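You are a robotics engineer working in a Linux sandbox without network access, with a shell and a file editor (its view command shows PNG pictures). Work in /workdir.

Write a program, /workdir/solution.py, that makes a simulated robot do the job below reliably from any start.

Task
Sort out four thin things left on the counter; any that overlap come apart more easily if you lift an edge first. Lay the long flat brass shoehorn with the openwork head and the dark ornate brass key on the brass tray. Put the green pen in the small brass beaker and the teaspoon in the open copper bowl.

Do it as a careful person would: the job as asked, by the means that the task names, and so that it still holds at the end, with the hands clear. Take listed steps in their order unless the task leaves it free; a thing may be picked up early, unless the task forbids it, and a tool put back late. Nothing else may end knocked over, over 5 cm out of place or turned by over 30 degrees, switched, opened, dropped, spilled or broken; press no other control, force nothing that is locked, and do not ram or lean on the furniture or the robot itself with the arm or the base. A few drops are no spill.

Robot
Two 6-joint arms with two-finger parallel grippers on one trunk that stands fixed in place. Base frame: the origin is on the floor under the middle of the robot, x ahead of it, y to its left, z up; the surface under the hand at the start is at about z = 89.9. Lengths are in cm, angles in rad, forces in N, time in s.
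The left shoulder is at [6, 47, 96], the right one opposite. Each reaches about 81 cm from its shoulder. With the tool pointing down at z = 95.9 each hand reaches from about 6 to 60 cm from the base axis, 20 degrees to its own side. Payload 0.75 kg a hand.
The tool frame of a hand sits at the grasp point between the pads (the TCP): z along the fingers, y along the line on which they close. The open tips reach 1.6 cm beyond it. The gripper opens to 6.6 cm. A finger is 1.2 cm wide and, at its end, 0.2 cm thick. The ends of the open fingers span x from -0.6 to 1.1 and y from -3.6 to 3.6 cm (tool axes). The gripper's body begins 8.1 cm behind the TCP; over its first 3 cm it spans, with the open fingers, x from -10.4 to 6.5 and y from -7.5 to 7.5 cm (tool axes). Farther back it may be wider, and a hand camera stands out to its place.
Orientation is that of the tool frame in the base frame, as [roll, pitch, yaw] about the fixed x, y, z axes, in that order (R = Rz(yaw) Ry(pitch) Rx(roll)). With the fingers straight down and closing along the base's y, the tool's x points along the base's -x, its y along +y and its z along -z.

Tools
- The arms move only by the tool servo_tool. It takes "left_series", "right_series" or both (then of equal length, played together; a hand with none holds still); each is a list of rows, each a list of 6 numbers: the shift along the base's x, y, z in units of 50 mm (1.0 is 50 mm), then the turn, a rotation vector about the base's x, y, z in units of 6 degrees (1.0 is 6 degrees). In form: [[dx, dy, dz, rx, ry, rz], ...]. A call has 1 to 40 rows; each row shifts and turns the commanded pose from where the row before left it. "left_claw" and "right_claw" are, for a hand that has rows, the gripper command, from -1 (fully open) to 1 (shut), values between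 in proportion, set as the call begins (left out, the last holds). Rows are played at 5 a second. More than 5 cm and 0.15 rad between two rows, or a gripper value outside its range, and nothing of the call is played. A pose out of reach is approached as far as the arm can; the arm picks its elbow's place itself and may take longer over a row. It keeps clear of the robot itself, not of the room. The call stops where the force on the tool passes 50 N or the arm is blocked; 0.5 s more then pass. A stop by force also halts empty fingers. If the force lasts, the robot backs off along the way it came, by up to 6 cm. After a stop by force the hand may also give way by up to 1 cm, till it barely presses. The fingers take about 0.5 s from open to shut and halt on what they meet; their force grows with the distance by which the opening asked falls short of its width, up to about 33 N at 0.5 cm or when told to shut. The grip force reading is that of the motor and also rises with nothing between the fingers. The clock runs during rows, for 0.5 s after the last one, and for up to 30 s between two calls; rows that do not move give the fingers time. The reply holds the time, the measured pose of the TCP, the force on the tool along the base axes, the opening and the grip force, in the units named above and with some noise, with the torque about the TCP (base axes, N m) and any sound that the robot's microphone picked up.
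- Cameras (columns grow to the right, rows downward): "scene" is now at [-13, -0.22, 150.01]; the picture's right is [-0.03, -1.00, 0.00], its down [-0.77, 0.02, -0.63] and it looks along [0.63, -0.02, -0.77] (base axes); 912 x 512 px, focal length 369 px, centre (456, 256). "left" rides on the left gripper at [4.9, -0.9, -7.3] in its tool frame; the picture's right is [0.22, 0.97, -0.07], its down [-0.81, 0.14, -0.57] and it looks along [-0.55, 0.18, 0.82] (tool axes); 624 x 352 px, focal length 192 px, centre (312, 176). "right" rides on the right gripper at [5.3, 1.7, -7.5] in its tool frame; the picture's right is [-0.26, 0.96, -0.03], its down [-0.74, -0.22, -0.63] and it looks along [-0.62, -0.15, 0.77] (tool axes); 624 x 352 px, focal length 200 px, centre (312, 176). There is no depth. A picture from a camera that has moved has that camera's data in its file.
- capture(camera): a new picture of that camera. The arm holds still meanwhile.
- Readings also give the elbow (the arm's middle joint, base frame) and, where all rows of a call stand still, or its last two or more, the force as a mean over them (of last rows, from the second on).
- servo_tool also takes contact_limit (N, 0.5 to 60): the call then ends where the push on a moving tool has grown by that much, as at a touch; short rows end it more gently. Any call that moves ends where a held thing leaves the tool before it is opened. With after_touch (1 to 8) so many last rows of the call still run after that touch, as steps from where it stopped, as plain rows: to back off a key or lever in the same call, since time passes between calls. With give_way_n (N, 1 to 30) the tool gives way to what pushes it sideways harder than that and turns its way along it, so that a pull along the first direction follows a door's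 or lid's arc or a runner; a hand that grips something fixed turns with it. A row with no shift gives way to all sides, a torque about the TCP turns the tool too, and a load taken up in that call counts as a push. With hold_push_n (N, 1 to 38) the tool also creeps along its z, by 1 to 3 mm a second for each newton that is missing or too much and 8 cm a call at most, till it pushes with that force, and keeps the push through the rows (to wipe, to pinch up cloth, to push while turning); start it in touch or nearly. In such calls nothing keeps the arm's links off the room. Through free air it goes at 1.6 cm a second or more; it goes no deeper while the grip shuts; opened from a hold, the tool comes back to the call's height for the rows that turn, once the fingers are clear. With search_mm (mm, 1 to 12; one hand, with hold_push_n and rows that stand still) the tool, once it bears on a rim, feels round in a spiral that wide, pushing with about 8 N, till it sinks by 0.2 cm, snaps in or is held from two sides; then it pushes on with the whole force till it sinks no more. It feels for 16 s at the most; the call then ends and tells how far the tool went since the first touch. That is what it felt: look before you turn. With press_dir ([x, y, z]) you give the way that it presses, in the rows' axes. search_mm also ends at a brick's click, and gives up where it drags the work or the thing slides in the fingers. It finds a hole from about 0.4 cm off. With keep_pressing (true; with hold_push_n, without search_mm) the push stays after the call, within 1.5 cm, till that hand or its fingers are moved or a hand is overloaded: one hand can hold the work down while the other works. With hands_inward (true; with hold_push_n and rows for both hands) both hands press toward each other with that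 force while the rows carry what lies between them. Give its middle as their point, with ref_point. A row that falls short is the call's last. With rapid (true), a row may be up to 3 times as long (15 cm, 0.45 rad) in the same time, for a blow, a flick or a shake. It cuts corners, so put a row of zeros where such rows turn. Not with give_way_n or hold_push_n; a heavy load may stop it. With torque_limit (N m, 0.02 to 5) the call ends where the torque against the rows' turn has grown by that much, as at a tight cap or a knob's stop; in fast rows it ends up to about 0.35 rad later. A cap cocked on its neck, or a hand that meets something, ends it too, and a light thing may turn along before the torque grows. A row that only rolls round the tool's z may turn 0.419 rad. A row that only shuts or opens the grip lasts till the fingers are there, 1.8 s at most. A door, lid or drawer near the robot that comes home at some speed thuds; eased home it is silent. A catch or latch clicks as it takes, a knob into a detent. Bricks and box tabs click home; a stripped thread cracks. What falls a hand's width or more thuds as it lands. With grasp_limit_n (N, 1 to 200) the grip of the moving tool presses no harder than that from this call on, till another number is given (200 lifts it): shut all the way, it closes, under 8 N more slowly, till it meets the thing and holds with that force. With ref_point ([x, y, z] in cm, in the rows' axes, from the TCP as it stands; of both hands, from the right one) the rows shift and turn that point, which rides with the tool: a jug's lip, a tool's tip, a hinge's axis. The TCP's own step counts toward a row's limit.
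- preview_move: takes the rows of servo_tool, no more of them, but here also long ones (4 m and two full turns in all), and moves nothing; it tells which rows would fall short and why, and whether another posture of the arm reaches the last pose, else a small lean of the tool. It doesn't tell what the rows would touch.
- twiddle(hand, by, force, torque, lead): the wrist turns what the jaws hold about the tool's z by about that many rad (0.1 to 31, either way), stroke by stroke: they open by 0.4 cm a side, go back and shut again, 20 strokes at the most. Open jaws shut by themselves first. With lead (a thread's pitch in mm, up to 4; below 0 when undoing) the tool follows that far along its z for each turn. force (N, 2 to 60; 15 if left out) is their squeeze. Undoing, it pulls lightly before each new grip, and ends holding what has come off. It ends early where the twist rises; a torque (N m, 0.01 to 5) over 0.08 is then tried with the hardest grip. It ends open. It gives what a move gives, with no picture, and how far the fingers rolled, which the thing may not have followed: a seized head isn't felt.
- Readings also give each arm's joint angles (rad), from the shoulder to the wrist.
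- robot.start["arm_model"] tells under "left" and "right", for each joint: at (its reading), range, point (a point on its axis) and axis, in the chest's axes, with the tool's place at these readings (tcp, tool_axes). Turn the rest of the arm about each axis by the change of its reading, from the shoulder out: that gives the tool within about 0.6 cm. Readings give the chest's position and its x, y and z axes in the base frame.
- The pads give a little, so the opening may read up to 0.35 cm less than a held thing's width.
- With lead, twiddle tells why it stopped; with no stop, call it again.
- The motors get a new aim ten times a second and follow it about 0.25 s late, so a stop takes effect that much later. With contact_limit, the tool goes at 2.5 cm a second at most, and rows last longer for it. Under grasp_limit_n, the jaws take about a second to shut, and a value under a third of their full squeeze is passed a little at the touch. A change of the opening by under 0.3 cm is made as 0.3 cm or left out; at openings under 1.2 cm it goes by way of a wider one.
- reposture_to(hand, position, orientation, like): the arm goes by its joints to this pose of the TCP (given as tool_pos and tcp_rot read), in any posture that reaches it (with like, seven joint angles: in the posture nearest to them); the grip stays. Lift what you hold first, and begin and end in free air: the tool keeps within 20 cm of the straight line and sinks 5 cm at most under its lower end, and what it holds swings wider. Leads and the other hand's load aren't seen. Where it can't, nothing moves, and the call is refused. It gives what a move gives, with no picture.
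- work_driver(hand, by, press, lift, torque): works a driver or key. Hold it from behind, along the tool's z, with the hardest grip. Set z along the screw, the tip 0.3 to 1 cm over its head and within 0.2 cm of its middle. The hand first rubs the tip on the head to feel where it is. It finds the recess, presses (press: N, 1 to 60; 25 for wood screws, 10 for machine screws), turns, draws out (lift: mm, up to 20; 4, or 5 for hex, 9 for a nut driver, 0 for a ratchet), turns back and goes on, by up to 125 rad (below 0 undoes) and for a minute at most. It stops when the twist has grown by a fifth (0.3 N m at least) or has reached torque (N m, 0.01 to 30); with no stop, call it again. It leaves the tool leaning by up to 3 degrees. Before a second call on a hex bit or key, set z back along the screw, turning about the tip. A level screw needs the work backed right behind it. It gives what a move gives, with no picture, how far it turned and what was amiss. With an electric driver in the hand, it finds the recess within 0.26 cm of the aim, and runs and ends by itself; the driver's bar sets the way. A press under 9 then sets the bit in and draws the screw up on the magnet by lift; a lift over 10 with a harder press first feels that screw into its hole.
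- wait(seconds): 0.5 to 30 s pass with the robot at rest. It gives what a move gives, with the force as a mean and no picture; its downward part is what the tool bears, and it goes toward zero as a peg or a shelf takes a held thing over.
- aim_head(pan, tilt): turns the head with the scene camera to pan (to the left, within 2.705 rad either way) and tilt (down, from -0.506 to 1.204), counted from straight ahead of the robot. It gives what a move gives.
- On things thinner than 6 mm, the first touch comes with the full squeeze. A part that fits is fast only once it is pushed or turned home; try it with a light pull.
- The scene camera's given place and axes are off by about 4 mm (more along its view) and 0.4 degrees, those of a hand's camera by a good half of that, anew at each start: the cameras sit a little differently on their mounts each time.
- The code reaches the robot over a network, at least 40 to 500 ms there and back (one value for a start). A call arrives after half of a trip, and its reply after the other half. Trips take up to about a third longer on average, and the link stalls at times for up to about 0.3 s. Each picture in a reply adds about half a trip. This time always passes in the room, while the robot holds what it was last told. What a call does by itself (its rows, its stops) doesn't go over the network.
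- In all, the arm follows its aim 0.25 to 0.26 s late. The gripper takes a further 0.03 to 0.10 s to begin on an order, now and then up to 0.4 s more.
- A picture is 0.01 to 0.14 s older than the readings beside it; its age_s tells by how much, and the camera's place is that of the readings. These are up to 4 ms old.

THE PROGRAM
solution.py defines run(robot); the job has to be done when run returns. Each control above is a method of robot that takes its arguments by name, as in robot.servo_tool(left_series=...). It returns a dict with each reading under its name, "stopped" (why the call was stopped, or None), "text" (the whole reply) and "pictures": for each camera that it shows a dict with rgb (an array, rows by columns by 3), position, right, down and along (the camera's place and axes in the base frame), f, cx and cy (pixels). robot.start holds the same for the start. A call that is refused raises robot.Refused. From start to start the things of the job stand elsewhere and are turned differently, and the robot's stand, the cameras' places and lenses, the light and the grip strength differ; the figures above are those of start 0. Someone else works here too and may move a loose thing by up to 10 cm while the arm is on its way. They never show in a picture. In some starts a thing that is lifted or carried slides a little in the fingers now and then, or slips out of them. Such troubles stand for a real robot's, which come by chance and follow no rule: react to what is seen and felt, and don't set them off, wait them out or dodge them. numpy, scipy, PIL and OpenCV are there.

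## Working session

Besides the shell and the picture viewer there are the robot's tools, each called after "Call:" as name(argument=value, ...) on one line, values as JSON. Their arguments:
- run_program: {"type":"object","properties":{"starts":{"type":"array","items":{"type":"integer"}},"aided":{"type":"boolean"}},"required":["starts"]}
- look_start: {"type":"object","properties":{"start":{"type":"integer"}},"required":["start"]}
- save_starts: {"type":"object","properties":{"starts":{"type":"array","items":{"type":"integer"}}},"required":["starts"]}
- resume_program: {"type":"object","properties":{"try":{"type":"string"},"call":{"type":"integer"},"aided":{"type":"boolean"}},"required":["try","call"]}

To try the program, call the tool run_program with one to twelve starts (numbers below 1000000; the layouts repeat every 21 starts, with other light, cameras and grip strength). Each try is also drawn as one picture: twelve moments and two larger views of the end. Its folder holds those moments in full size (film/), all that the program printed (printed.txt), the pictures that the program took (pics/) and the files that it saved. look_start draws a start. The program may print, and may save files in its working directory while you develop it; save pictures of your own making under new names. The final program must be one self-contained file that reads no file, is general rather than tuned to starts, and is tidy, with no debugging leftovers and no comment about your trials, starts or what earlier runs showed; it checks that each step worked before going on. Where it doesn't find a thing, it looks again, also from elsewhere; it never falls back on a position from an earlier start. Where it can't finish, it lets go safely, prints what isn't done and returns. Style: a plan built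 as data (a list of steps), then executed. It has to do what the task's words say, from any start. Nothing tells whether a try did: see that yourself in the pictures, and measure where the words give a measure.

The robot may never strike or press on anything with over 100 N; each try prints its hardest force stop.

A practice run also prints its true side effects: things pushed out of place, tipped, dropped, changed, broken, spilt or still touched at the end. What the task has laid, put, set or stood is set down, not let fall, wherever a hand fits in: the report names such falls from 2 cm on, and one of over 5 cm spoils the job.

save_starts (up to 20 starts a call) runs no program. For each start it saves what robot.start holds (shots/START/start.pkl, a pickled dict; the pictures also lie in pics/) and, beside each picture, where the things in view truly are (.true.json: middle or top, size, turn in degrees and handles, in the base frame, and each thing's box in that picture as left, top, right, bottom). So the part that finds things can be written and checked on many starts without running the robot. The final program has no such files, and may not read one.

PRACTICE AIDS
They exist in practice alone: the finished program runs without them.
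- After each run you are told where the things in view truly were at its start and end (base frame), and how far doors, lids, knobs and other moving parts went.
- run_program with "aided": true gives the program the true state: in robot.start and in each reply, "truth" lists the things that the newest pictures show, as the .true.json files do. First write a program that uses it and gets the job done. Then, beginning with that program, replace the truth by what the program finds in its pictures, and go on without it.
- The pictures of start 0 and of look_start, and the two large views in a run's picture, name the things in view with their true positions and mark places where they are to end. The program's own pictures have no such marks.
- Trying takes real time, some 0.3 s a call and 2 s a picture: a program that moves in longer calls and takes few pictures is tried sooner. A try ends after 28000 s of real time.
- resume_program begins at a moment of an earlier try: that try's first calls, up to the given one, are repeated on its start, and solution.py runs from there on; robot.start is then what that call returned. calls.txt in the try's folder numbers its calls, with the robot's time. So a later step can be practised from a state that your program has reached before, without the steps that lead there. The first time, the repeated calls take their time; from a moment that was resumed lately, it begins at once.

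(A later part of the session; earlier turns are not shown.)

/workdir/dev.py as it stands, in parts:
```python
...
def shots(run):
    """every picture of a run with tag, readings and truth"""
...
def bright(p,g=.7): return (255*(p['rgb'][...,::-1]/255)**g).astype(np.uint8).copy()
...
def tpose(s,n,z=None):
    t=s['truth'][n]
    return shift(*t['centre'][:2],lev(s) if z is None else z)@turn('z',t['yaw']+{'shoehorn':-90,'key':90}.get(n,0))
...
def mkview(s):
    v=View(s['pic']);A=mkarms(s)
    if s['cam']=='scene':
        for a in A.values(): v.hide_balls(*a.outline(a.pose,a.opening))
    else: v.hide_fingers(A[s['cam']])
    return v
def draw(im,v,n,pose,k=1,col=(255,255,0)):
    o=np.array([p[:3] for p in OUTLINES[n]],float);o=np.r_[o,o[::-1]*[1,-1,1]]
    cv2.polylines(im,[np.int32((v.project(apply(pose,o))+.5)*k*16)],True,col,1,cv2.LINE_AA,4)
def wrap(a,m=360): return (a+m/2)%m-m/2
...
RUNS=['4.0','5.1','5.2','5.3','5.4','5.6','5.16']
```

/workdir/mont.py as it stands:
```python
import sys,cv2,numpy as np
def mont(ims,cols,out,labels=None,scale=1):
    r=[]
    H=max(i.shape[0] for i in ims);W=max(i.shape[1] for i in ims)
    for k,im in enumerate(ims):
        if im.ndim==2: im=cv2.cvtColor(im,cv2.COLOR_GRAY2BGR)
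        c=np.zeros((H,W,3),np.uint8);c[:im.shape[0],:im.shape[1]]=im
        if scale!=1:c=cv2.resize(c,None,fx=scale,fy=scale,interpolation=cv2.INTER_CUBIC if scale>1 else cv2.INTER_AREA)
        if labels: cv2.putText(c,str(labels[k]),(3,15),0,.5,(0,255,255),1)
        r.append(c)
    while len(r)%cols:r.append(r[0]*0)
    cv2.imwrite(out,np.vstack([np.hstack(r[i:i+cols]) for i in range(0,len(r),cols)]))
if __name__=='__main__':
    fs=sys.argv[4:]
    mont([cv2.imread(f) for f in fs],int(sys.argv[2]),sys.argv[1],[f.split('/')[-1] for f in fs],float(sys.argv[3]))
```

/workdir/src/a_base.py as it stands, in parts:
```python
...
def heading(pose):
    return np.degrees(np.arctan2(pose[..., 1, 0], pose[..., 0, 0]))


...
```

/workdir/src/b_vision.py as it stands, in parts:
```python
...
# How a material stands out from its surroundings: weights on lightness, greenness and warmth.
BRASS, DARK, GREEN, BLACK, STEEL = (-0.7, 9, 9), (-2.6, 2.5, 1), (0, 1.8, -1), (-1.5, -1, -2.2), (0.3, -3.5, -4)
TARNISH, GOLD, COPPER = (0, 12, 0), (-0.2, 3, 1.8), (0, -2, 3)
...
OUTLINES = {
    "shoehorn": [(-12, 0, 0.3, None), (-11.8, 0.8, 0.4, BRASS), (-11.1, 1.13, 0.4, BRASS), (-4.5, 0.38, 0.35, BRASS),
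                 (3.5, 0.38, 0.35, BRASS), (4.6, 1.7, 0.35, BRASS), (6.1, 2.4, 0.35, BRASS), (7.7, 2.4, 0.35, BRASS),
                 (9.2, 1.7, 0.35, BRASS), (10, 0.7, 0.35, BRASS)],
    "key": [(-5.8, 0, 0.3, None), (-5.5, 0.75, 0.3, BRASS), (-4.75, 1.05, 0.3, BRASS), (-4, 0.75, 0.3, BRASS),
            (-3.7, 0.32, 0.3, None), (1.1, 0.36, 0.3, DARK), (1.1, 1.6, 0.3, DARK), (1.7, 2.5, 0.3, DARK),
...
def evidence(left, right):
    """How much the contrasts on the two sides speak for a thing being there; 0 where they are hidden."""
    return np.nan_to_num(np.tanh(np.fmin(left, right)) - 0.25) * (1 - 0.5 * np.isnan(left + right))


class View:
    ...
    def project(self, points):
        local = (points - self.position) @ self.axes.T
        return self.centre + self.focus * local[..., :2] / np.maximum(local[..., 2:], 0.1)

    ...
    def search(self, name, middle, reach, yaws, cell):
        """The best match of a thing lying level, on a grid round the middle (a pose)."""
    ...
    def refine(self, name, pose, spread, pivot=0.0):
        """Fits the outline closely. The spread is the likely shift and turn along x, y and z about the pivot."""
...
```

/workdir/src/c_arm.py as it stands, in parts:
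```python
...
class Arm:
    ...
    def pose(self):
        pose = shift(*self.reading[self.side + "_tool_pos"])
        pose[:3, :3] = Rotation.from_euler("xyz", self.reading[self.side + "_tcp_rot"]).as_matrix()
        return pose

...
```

View /workdir/tmp/z.png

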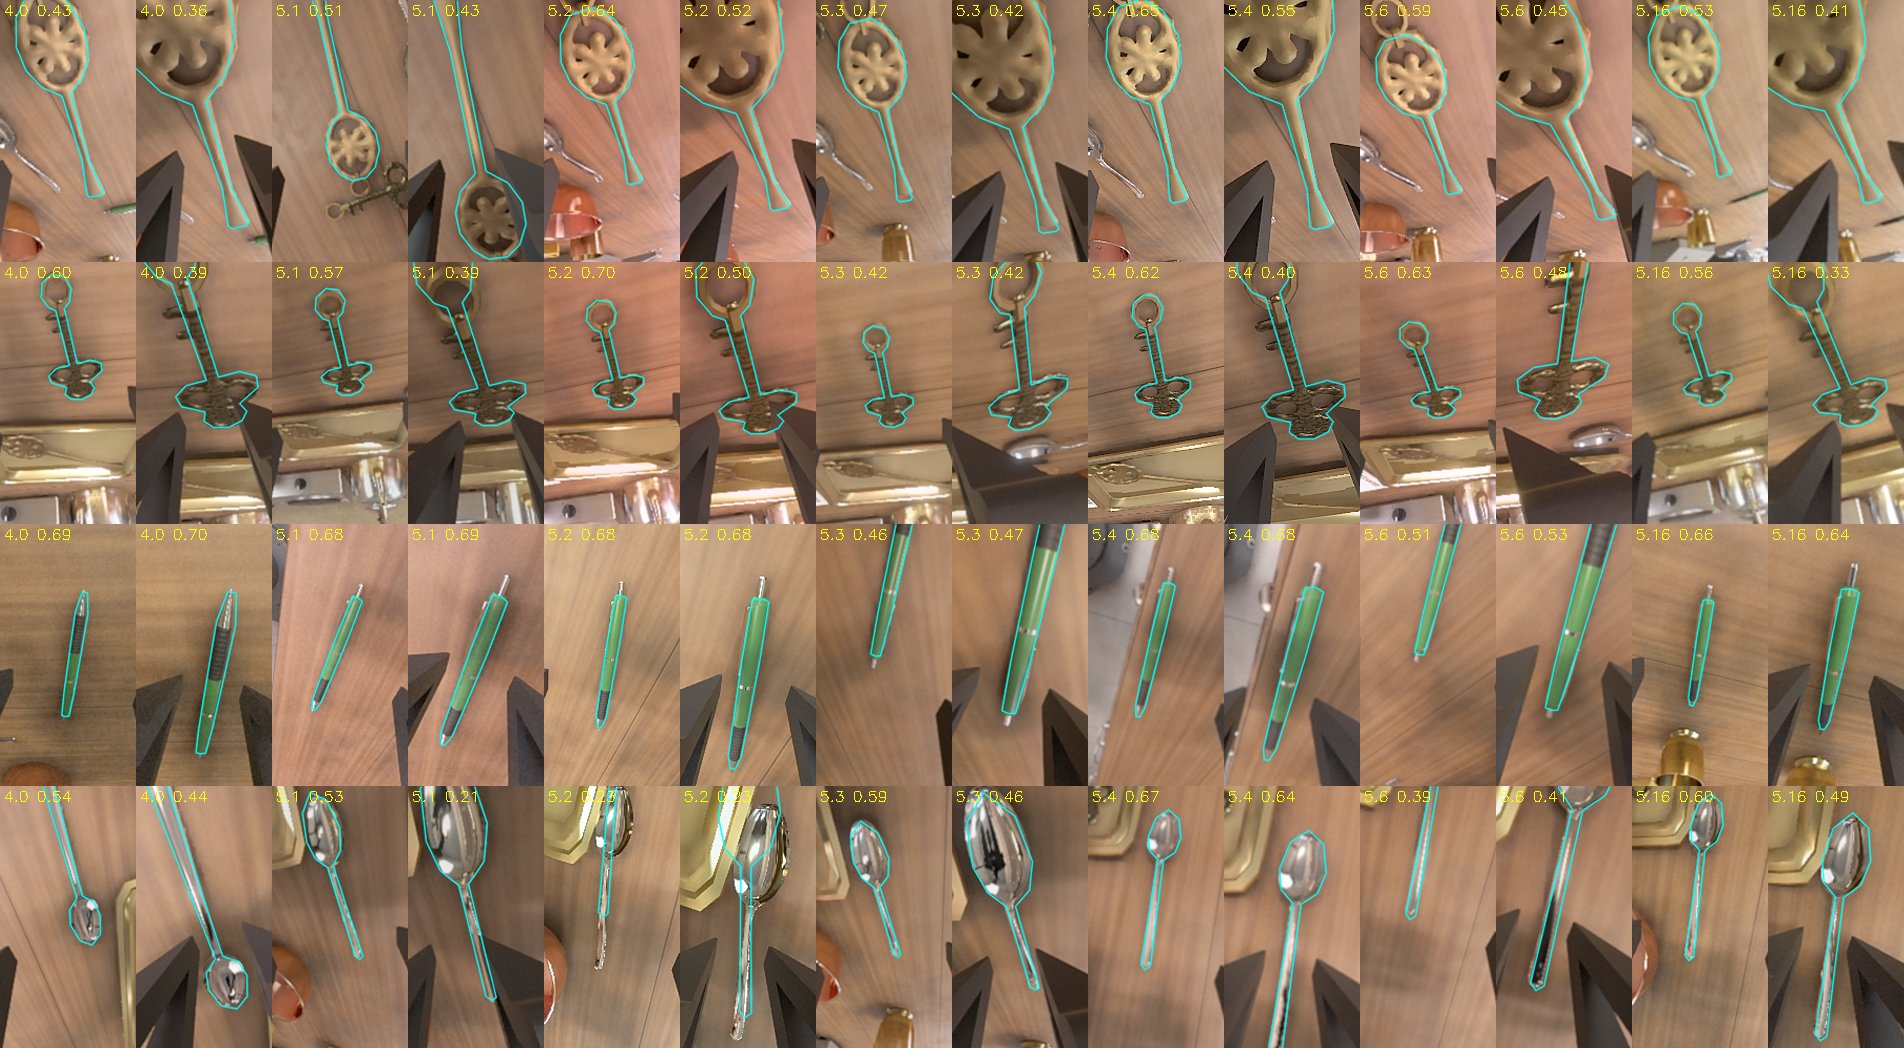

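```bash
cd /workdir && python3 - <<'E'
p='src/b_vision.py';s=open(p).read()
s=s.replace("""    return np.nan_to_num(np.tanh(np.fmin(left, right)) - 0.25) * (1 - 0.5 * np.isnan(left + right))
""","""    both = 0.7 * np.tanh(np.fmin(left, right)) + 0.3 * np.tanh(np.fmax(left, right)) - 0.25
    return np.nan_to_num(np.where(np.isnan(left + right), both / 2, both))
""").replace("(0.3, -3.5, -4)","(0.3, -2.5, -4)")
open(p,'w').write(s)
E
cat > t10.py <<'E'
from dev import *
import warnings;warnings.simplefilter('ignore')
cv2.setNumThreads(1)
n='teaspoon';V=[]
for r in RUNS:
    S=shots(r);a=[s for s in S if s['tag']=='survey'][:1]+[[s for s in S if s['tag']==t and s['cam']!='scene' and s['info']['item']==n][0] for t in('look','hover')]
    for s in a:
        v=mkview(s);t=tpose(s,n);sp=(.3,.3,0,0,0,3) if s['cam']=='scene' else (.6,.3,.1,2,3,3)
        V.append([v,v.refine(n,v.search(n,t,(1.3,1.3),np.arange(-8,9,1),.1).pose,sp).pose,sp,t,s])
O=[list(o) for o in OUTLINES[n]]
def ev():
    OUTLINES[n]=[tuple(o) for o in O];M=[v.refine(n,p,sp) for v,p,sp,t,s in V]
    yaw=np.array([wrap(heading(m.pose)-heading(q[3])) for m,q in zip(M,V)])
    return np.mean([m.score for m in M]),M,yaw
best,M,yaw=ev();print(best,yaw)
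for it in range(3):
    for i in range(len(O)):
        for k,st in((2,.2),(1,.08)):
            if k==1 and O[i][1]==0: continue
            for d in(st,-st):
                O[i][k]+=d;b,m,y=ev()
                if b>best: best,M,yaw=b,m,y;break
                O[i][k]-=d
    print(best,np.array([o[:3] for o in O]).T,yaw,flush=True)
ims=[]
for m,(v,p,sp,t,s) in zip(M,V):
    if s['tag']!='hover':continue
    k=2;im=cv2.resize(bright(s['pic']),None,fx=k,fy=k,interpolation=cv2.INTER_CUBIC);draw(im,v,n,m.pose,k);u=int(v.project(m.pose[:3,3])[0]*k);ims.append(im[:560,u-120:u+120])
mont(ims,7,'tmp/z.png')
E
time OMP_NUM_THREADS=1 python3 t10.py
```

```text
0.52846044 [ 1.32 -1.7   0.05  2.56  6.98  3.78  0.56  7.31  7.38  1.48  0.42 -1.27  3.84 -0.35 -0.74  3.58  1.04  0.64  2.42  2.05  1.64]
0.53628933 [[-7.   -6.6  -1.9   2.4   3.2   4.5   6.2   7.  ]
 [ 0.    0.34  0.32  0.25  1.02  1.42  1.    0.  ]
 [ 0.3   0.1   0.5   1.2   1.1   1.1   1.    1.2 ]] [ 2.11 -1.78 -1.03  2.61  6.51  3.13  0.61  7.18  7.39  1.8  -0.09 -2.2   4.31 -0.35 -0.86  3.81  1.05 -0.    2.73  2.1   1.05]
0.53748286 [[-7.   -6.6  -1.9   2.4   3.2   4.5   6.2   7.  ]
 [ 0.    0.34  0.32  0.25  0.94  1.42  1.    0.  ]
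 [ 0.3   0.1   0.5   1.2   1.1   1.1   1.    1.2 ]] [ 2.11 -1.83 -1.06  2.66  5.92  2.56  0.64  7.3   7.33  1.82 -0.15 -2.18  4.35 -0.4  -0.89  3.83  1.05 -0.01  2.73  1.78  0.81]
0.53748286 [[-7.   -6.6  -1.9   2.4   3.2   4.5   6.2   7.  ]
 [ 0.    0.34  0.32  0.25  0.94  1.42  1.    0.  ]
 [ 0.3   0.1   0.5   1.2   1.1   1.1   1.    1.2 ]] [ 2.11 -1.83 -1.06  2.66  5.92  2.56  0.64  7.3   7.33  1.82 -0.15 -2.18  4.35 -0.4  -0.89  3.83  1.05 -0.01  2.73  1.78  0.81]
real	0m44.426s
user	0m44.218s
sys	0m0.180s
```

View /workdir/tmp/z.png

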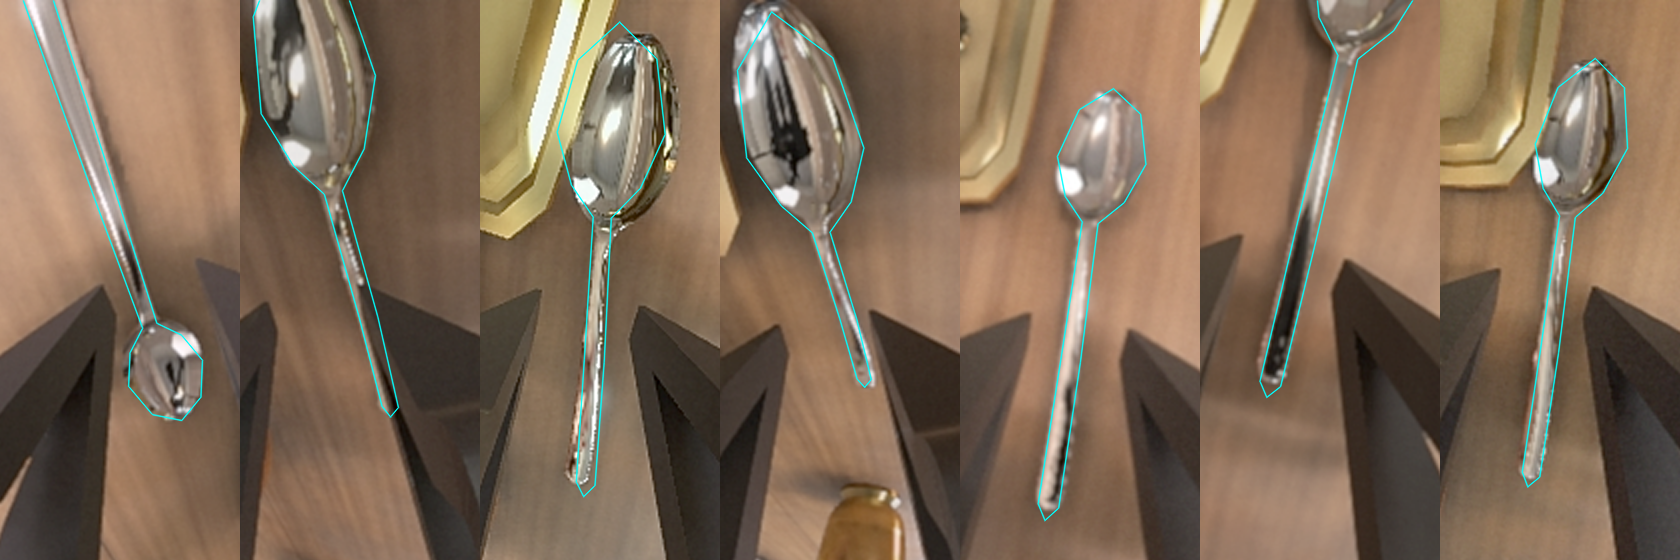

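```bash
cd /workdir && ls && cat src/a_base.py src/c_arm.py
```

```text
dev.py
mont.py
pics
probe_head.txt
runs
shots
solution.py
src
start0
t1.py
t10.py
t2.py
t3.py
t4.py
t5.py
t6.py
t7.py
t8.py
t9.py
tmp
trace.py
"""Sorts a shoehorn, a key, a pen and a teaspoon onto a tray, into a beaker and into a bowl.

Lengths are in cm, angles in degrees and poses are 4 x 4 matrices in the base frame.
A thing's own frame lies on the surface under its middle, with x along its length.
"""
from collections import namedtuple

import cv2
import numpy as np
from scipy import ndimage
from scipy.spatial.transform import Rotation

Step = namedtuple("Step", "item place")
PLAN = [
    Step("shoehorn", "tray"),
    Step("key", "tray"),
    Step("pen", "beaker"),
    Step("teaspoon", "bowl"),
]

# A place to take an item by: its x, its height, the jaws' opening and the sideways cants it allows.
Grip = namedtuple("Grip", "x height opening cants")
# discs: (x, radius) of circles that cover the item; width: at its grips; height: of its axis.
Item = namedtuple("Item", "discs width height grips")
ITEMS = {
    "shoehorn": Item([(-11, 1.1), (-9, 0.9), (-7, 0.7), (-5, 0.5), (-3, 0.4), (-1, 0.4), (1, 0.4),
                      (3, 0.5), (6, 2.4), (7.7, 2.4), (11, 1)], 0.7, 0.35, [Grip(2.2, 0.35, 2.8, [0])]),
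    "key": Item([(-4.8, 1), (-2.8, 1), (-0.7, 0.4), (2.1, 2.5), (4.4, 1.5)], 0.6, 0.3,
                [Grip(-0.2, 0.3, 2.6, [0])]),
    "pen": Item([(x, 0.6) for x in np.linspace(-6.5, 6.5, 9)], 1.0, 0.5,
                [Grip(-2.6, 0.5, 3.2, [0]), Grip(2.6, 0.5, 3.2, [0])]),
    "teaspoon": Item([(-6.5, 0.5), (-4.5, 0.5), (-2.5, 0.4), (-0.5, 0.3), (1.5, 0.3), (4, 1.4), (5.7, 1.3)],
                     0.5, 0.8, [Grip(0.3, 1.1, 2.4, [-21, -14, -7, 0, 7, 14, 21]),
                                Grip(-2.2, 0.65, 2.4, [-14, -7, 0, 7, 14])]),
}
# Walls of the round vessels as (radius, height), from the foot to the rim.
WALLS = {
    "beaker": [(2.3, 0.0), (2.7, 1.8), (3.1, 4.0), (3.3, 7.5)],
    "bowl": [(3.2, 0.0), (4.6, 1.0), (5.4, 3.0), (5.9, 5.0)],
}
FLOORS = {"beaker": 1.0, "bowl": 0.5, "tray": 0.4}
TRAY_HALF, TRAY_FLOOR_HALF, TRAY_HEIGHT = np.array([13.0, 9.0]), np.array([10.3, 6.2]), 1.5


class Setback(Exception):
    """An action did not work out; the step starts again from a fresh look."""


# ---------------------------------------------------------------- geometry

def shift(x=0.0, y=0.0, z=0.0):
    offset = np.stack(np.broadcast_arrays(x, y, z), -1)
    pose = np.tile(np.eye(4), offset.shape[:-1] + (1, 1))
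    pose[..., :3, 3] = offset
    return pose


def turn(axis, angle):
    angle = np.radians(angle)
    i, j = {"x": (1, 2), "y": (2, 0), "z": (0, 1)}[axis]
    pose = np.tile(np.eye(4), np.shape(angle) + (1, 1))
    pose[..., i, i] = pose[..., j, j] = np.cos(angle)
    pose[..., j, i], pose[..., i, j] = np.sin(angle), -np.sin(angle)
    return pose


def apply(pose, points):
    """Points (n x 3) as seen from outside each of the poses."""
    return np.asarray(points) @ np.swapaxes(pose[..., :3, :3], -1, -2) + pose[..., None, :3, 3]


def combinations(*values):
    return [a.ravel() for a in np.meshgrid(*values, indexing="ij")]


def heading(pose):
    return np.degrees(np.arctan2(pose[..., 1, 0], pose[..., 0, 0]))


def difference(start, end):
    """The shift and the rotation vector that lead from one pose to another."""
    rotation = Rotation.from_matrix(end[:3, :3] @ start[:3, :3].T)
    return end[:3, 3] - start[:3, 3], rotation.as_rotvec(degrees=True)


def length(vectors):
    return np.linalg.norm(vectors, axis=-1)


def excess(value, limit):
    return np.maximum(value - limit, 0)


# ---------------------------------------------------------------- arms

DOWN = turn("y", 180)
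UPPER_ARM, FOREARM, HAND, FINGERTIP, FULL_OPENING = 30.59, 30.0, 19.98, 1.6, 6.6
# The parts of the hand as balls (x, y, z, radius) in the tool frame; a finger's y is from its pad.
FINGER_BALLS = ([(0.25, 0.1, 1, 0.6)] + [(x, 0.6, -0.5, 0.75) for x in (-0.3, 0.8)]
                + [(x, y, -2, 0.85) for x in (-0.6, 1.1) for y in (0.7, 1.6)]
                + [(x, y, z, 1) for x in (-0.8, 1.2) for y in (0.8, 2.3) for z in (-3.7, -6.2)])
BODY_BALLS = [(x, y, -10.4, 2.4) for x in (-1, 1) for y in (-5.4, -1.8, 1.8, 5.4)] + [
    (5.4, 0, -7.9, 1.6), (-5, 0, -13, 2.2), (-8.3, 0, -12.3, 3), (0, 0, -15, 3.6), (0, 0, -20, 4)]


class Arm:
    def __init__(self, robot, side):
        self.robot, self.side, self.reading = robot, side, robot.start
        model = robot.start["arm_model"][side]
        self.shoulder = np.add(robot.start["chest position"], model["point"][1])
        self.rest = shift(*(self.shoulder + [24, 0, 18])) @ DOWN
        self.command = self.pose
        self.camera = apply(np.linalg.inv(self.pose), [robot.start["pictures"][side]["position"]])[0]

    @property
    def pose(self):
        pose = shift(*self.reading[self.side + "_tool_pos"])
        pose[:3, :3] = Rotation.from_euler("xyz", self.reading[self.side + "_tcp_rot"]).as_matrix()
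        return pose

    @property
    def height(self):
        return self.pose[2, 3]

    @property
    def sag(self):
        return self.command[2, 3] - self.height

    @property
    def opening(self):
        return self.reading[self.side + "_gripper_width"]

    def wrist(self, pose):
        """The wrist's place, from the shoulder."""
        return pose[..., :3, 3] - HAND * pose[..., :3, 2] - self.shoulder

    def angles(self, pose):
        """The forearm's swing and dip and the wrist's roll, bend and spin at a tool pose."""
        wrist = self.wrist(pose)
        span = length(wrist)
        swing = np.degrees(np.arctan2(wrist[..., 1], wrist[..., 0]))
        corner = (span ** 2 + FOREARM ** 2 - UPPER_ARM ** 2) / (2 * span * FOREARM)
        dip = np.degrees(np.arccos(np.clip(corner, -1, 1)) - np.arcsin(wrist[..., 2] / span))
        m = turn("y", -dip) @ turn("z", -swing) @ pose @ turn("y", -90)
        joints = np.degrees([np.arctan2(m[..., 1, 0], -m[..., 2, 0]),
                             np.arccos(np.clip(m[..., 0, 0], -1, 1)),
                             np.arctan2(m[..., 0, 1], m[..., 0, 2])])
        return np.stack([swing, dip, *joints])

    def strain(self, pose):
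        """A cost that grows toward the arm's limits and is infinite beyond them."""
        span = length(self.wrist(pose))
        _, _, roll, bend, spin = np.abs(self.angles(pose))
        within = (span < 59.5) & (span > 20) & (bend > 14) & (bend < 120) & (spin < 165) & (roll < 95)
        cost = (excess(span, 56.5) / 2) ** 2 + (excess(spin, 120) / 50) ** 2 + (excess(30, bend) / 12) ** 2
        return np.where(within, cost + (roll / 70) ** 2, np.inf)

    def within_reach(self, pose, reach=60.0):
        """The pose, drawn level toward the shoulder as far as the arm's length demands."""
        wrist = self.wrist(pose)
        share = np.sqrt(reach ** 2 - wrist[..., 2] ** 2) / length(wrist[..., :2])
        back = wrist * np.minimum(share - 1, 0)[..., None]
        return shift(back[..., 0], back[..., 1]) @ pose

    def balls(self, opening):
        """Balls that cover the fingers, and balls that cover the rest of the hand."""
        fingers = [(x, side * (opening / 2 + y), z, r) for side in (-1, 1) for x, y, z, r in FINGER_BALLS]
        return np.array(fingers), np.array(BODY_BALLS + [(*(self.camera + [0.4, 0, -0.6]), 1.4)])

    def outline(self, pose, opening):
        """Centres and radii of balls that cover the hand and the forearm, in the base frame."""
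        hand = np.concatenate(self.balls(opening))
        swing, dip = self.angles(pose)[:2]
        forearm = apply(turn("z", swing) @ turn("y", dip), np.outer(np.linspace(0, -FOREARM, 9), [1, 0, 0]))
        forearm += (self.wrist(pose) + self.shoulder)[..., None, :]
        return np.concatenate([apply(pose, hand[:, :3]), forearm], -2), np.r_[hand[:, 3], [3.6] * 9]

    def between(self, start, end, stride=3.0):
        """Poses on the straight way to a pose, turning as the wrist's joints allow."""
        first, last = self.angles(start), self.angles(end)
        way = end[:3, 3] - start[:3, 3]
        count = int(max(length(way) / stride, length(last - first) / 5)) + 1
        share = np.arange(1, count + 1) / count
        swing, dip, roll, bend, spin = first[:, None] + np.outer(last - first, share)
        poses = (shift(*(start[:3, 3, None] + np.outer(way, share))) @ turn("z", swing) @ turn("y", dip)
                 @ turn("x", roll) @ turn("y", bend) @ turn("x", spin) @ turn("y", 90))
        return self.within_reach(poses, 60.3)

    def follow(self, poses, opening=None, pause=1):
        """Commands the poses in turn; the opening is set as the move begins."""
        moves, previous = [], self.command
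        for pose in [*poses, *[poses[-1]] * pause]:
            offset, rotation = difference(previous, pose)
            parts = int(max(length(offset) / 4.5, length(rotation) / 8)) + 1
            moves += [((np.r_[offset / 5, rotation / 6] / parts).tolist(), pose)] * parts
            previous = pose
        grip = {} if opening is None else {self.side + "_claw": float(1 - 2 * opening / FULL_OPENING)}
        for first in range(0, len(moves), 40):
            rows, reached = zip(*moves[first:first + 40])
            try:
                self.reading = self.robot.servo_tool(**{self.side + "_series": list(rows)}, **grip)
            except self.robot.Refused as refusal:
                raise Setback(f"a move was refused: {refusal}") from refusal
            self.command = reached[-1]
            if self.reading["stopped"] or "out of reach" in self.reading["text"]:
                self.command = self.pose
                raise Setback(self.reading["stopped"] or "a pose was out of reach")

    def move(self, pose, opening=None, stride=2.0):
        self.follow(self.between(self.command, pose, stride), opening)

    def set_opening(self, opening):
        self.follow([self.command], opening, pause=3)

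    def aim(self, pose, height):
        """Commands this height over the pose, making up for how far the soft joints leave the tool aside."""
        trail = self.command[:2, 3] - self.pose[:2, 3]
        self.move(shift(*np.clip(trail, -0.8, 0.8), height - pose[2, 3]) @ pose, stride=1.0)

    def rise_to(self, pose):
        """Goes to a pose and commands it higher for as long as the arm sags below it."""
        self.aim(pose, pose[2, 3] + max(self.sag, 0))
        for _ in range(4):
            missing = pose[2, 3] - self.height
            if missing < 0.5:
                return
            self.aim(pose, self.command[2, 3] + missing + 0.3)

    def lower_to(self, pose, reserve=0.0):
        """Lowers the tool to a pose and at most the reserve beyond; tells whether it met something."""
        heights = [self.height]
        while self.height > pose[2, 3] - reserve + 0.15:
            step = np.clip(0.7 * (self.height - pose[2, 3] - reserve), 0.3 + 0.2 * max(self.sag, 0), 2.5)
            self.aim(pose, self.command[2, 3] - step)
            heights.append(self.height)
            if self.sag < -1.8 or (self.sag < -0.6 and heights[-3:][0] - self.height < 0.2 and len(heights) > 2):
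                return True
        return False
```

```bash
cd /workdir && cat src/b_vision.py
```

```text
# ---------------------------------------------------------------- vision

# How a material stands out from its surroundings: weights on lightness, greenness and warmth.
BRASS, DARK, GREEN, BLACK, STEEL = (-0.7, 9, 9), (-2.6, 2.5, 1), (0, 1.8, -1), (-1.5, -1, -2.2), (0.3, -2.5, -4)
TARNISH, GOLD, COPPER = (0, 12, 0), (-0.2, 3, 1.8), (0, -2, 3)

# One half of each thing's outline as (x, y, z, material of the stretch that ends there).
# For the round vessels x points away from the camera.
OUTLINES = {
    "shoehorn": [(-12, 0, 0.3, None), (-11.8, 0.8, 0.4, BRASS), (-11.1, 1.13, 0.4, BRASS), (-4.5, 0.38, 0.35, BRASS),
                 (3.5, 0.38, 0.35, BRASS), (4.6, 1.7, 0.35, BRASS), (6.1, 2.4, 0.35, BRASS), (7.7, 2.4, 0.35, BRASS),
                 (9.2, 1.7, 0.35, BRASS), (10, 0.7, 0.35, BRASS)],
    "key": [(-5.8, 0, 0.3, None), (-5.5, 0.75, 0.3, BRASS), (-4.75, 1.05, 0.3, BRASS), (-4, 0.75, 0.3, BRASS),
            (-3.7, 0.32, 0.3, None), (1.1, 0.36, 0.3, DARK), (1.1, 1.6, 0.3, DARK), (1.7, 2.5, 0.3, DARK),
            (2.6, 2.5, 0.3, DARK), (3.2, 1.7, 0.3, DARK), (3.6, 1.2, 0.3, None), (4.5, 1.55, 0.3, DARK),
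            (5.4, 1.1, 0.3, DARK), (5.8, 0, 0.3, DARK)],
    "pen": [(-6.3, 0, 0.5, None), (-6.2, 0.42, 0.5, GREEN), (-3, 0.52, 0.5, GREEN), (1.75, 0.52, 0.5, GREEN),
            (5.15, 0.5, 0.5, BLACK), (6.6, 0.2, 0.5, STEEL)],
    "teaspoon": [(-7, 0, 0.1, None), (-6.6, 0.42, 0.1, STEEL), (-1.9, 0.32, 0.7, STEEL), (2.4, 0.25, 1.2, STEEL),
                 (3.2, 1.1, 1.1, STEEL), (4.5, 1.42, 1.1, STEEL), (6.2, 1, 1.2, STEEL), (7, 0, 1.2, STEEL)],
    "tray": [(-13, 0, 0.9, None), (-13, 8.2, 0.9, TARNISH), (-12.2, 9, 0.9, None), (12.2, 9, 0.9, TARNISH),
             (13, 8.2, 0.9, None), (13, 0, 0.9, TARNISH)],
    "beaker": [(-2.5, 0, 1, None), (-1.9, 1.7, 1, GOLD), (-0.7, 2.6, 2, GOLD), (-0.2, 3.2, 7.5, GOLD),
               (2.2, 2.4, 7.5, GOLD), (3.3, 0, 7.5, GOLD)],
    "bowl": [(-5.2, 0, 0.5, None), (-4.5, 2.7, 0.5, COPPER), (-3.2, 4.6, 1.5, COPPER), (-1.9, 5.7, 5, COPPER),
             (1.4, 5.4, 5, COPPER), (3.9, 3.4, 5, COPPER), (5, 0, 5, COPPER)],
}
# The corners of a finger in the tool frame, y from its pad.
FINGER_CORNERS = np.array([(x, y, z) for back, front, thickness, z in
                           [(-0.5, 0.9, 0.2, 1.6), (-1.6, 2, 3.7, -3.2), (-1.7, 2.1, 4, -5), (-1.6, 2, 3.2, -7)]
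                           for x in (back, front) for y in (0, thickness)])

Match = namedtuple("Match", "score pose")


def probes(name, margin):
    """Points just inside and outside both sides of an outline (n x 2 x 2 x 3), and their materials."""
    spacing, depth = (0.8, 0.25) if name in ITEMS else (1.2, margin)
    points, materials = [], []
    for start, end in zip(OUTLINES[name], OUTLINES[name][1:]):
        if end[3] is None:
            continue
        way = np.subtract(end[:3], start[:3])
        normal = np.array([-way[1], way[0] + way[2], 0]) / np.hypot(way[1], way[0] + way[2])
        count = int(length(way) / spacing + 1.5)
        for share in (np.arange(count) + 0.5) / count:
            edge = start[:3] + share * way
            pair = np.array([edge - depth * normal, edge + margin * normal])
            points.append([pair, pair * [1, -1, 1]])
            materials.append(end[3])
    return np.array(points), np.array(materials, np.float32)


def evidence(left, right):
    """How much the contrasts on the two sides speak for a thing being there; 0 where they are hidden."""
    both = 0.7 * np.tanh(np.fmin(left, right)) + 0.3 * np.tanh(np.fmax(left, right)) - 0.25
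    return np.nan_to_num(np.where(np.isnan(left + right), both / 2, both))


class View:
    """A picture as lightness, greenness and warmth, with NaN where the robot is in the way."""

    def __init__(self, picture):
        self.position, self.focus = np.array(picture["position"]), picture["f"]
        self.axes = np.array([picture["right"], picture["down"], picture["along"]])
        self.centre = np.array([picture["cx"], picture["cy"]]) - 0.5
        logs = np.log(cv2.GaussianBlur(np.float32(picture["rgb"]), (0, 0), 0.7) + 8)
        self.cues = logs @ np.float32([[1 / 3, 1 / 3, 1 / 3], [-1, 2, -1], [1, 0, -1]]).T

    def project(self, points):
        local = (points - self.position) @ self.axes.T
        return self.centre + self.focus * local[..., :2] / np.maximum(local[..., 2:], 0.1)

    def hide(self, corners):
        cv2.fillConvexPoly(self.cues, cv2.convexHull(np.int32(self.project(corners))), (np.nan,) * 3)

    def hide_fingers(self, arm):
        for side in (-1, 1):
            self.hide(apply(arm.pose, (FINGER_CORNERS + [0, arm.opening / 2 - 0.1, 0]) * [1, side, 1]))

    def hide_balls(self, centres, radii):
        directions = np.column_stack(combinations([-1, -0.35, 0.35, 1], [-1, 0, 1], [-1, 0, 1]))
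        for centre, radius in zip(centres, radii):
            self.hide(centre + radius * directions / length(directions)[:, None])

    def sample(self, points):
        pixels = np.float32(self.project(points)).reshape(len(points), -1, 2)
        return cv2.remap(self.cues, pixels, None, cv2.INTER_LINEAR, borderValue=(np.nan,) * 3).reshape(points.shape)

    def margin(self, name, pose):
        """How far from an edge the blur has faded."""
        return (0.15 if name in ITEMS else 0.3) + 1.7 * length(pose[:3, 3] - self.position) / self.focus

    def scores(self, name, poses):
        points, materials = probes(name, self.margin(name, poses[0]))
        cues = self.sample(apply(poses, points.reshape(-1, 3))).reshape(len(poses), *points.shape)
        contrast = ((cues[..., 0, :] - cues[..., 1, :]) * materials[:, None]).sum(-1)
        return evidence(contrast[..., 0], contrast[..., 1]).mean(-1)

    def search(self, name, middle, reach, yaws, cell):
        """The best match of a thing lying level, on a grid round the middle (a pose)."""
        points, materials = probes(name, self.margin(name, middle))
        border = int(length(points[..., :2]).max() / cell) + 2
        half = np.int32(np.divide(reach, cell))
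        x, y = np.meshgrid(*[cell * np.arange(-n, n + 1) for n in half + border], indexing="ij")
        layers = {z: self.sample(apply(middle, np.dstack([x, y, np.full_like(x, z)])))
                  for z in set(np.round(points[:, 0, 0, 2] * 4) / 4)}
        maps = [layers[np.round(probe[0, 0, 2] * 4) / 4] @ material for probe, material in zip(points, materials)]
        matches = []
        for yaw in yaws:
            cells = np.int32(np.round(apply(turn("z", yaw), points)[..., :2] / cell)) + border
            total = 0
            for cue, probe in zip(maps, cells):
                a, b, c, d = (cue[i:i + 2 * half[0] + 1, j:j + 2 * half[1] + 1] for i, j in probe.reshape(4, 2))
                total = total + evidence(a - b, c - d)
            place = cell * (np.unravel_index(total.argmax(), total.shape) - half)
            matches.append(Match(total.max() / len(points), middle @ shift(*place) @ turn("z", yaw)))
        return max(matches, key=lambda match: match.score)

    def refine(self, name, pose, spread, pivot=0.0):
        """Fits the outline closely. The spread is the likely shift and turn along x, y and z about the pivot."""
        random = np.random.default_rng(0)
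        mean, width = np.zeros(7), np.ones(7)
        for _ in range(12):
            trials = mean + width * random.standard_normal((300, 7))
            trials[0] = mean
            x, y, z, roll, pitch, yaw, growth = (trials * [*spread, 0.025]).T
            poses = pose @ shift(x + pivot, y, z) @ turn("z", yaw) @ turn("y", pitch) @ turn("x", roll)
            sizes = np.eye(4) + growth[:, None, None] * np.diag([1, 1, 1, 0])
            scores = self.scores(name, poses @ sizes @ shift(-pivot))
            best = trials[np.argsort(0.004 * (trials ** 2).sum(1) - scores)[:30]]
            mean, width = best.mean(0), 0.4 * width + 0.6 * best.std(0)
        return Match(scores[0], poses[0] @ shift(-pivot))
```

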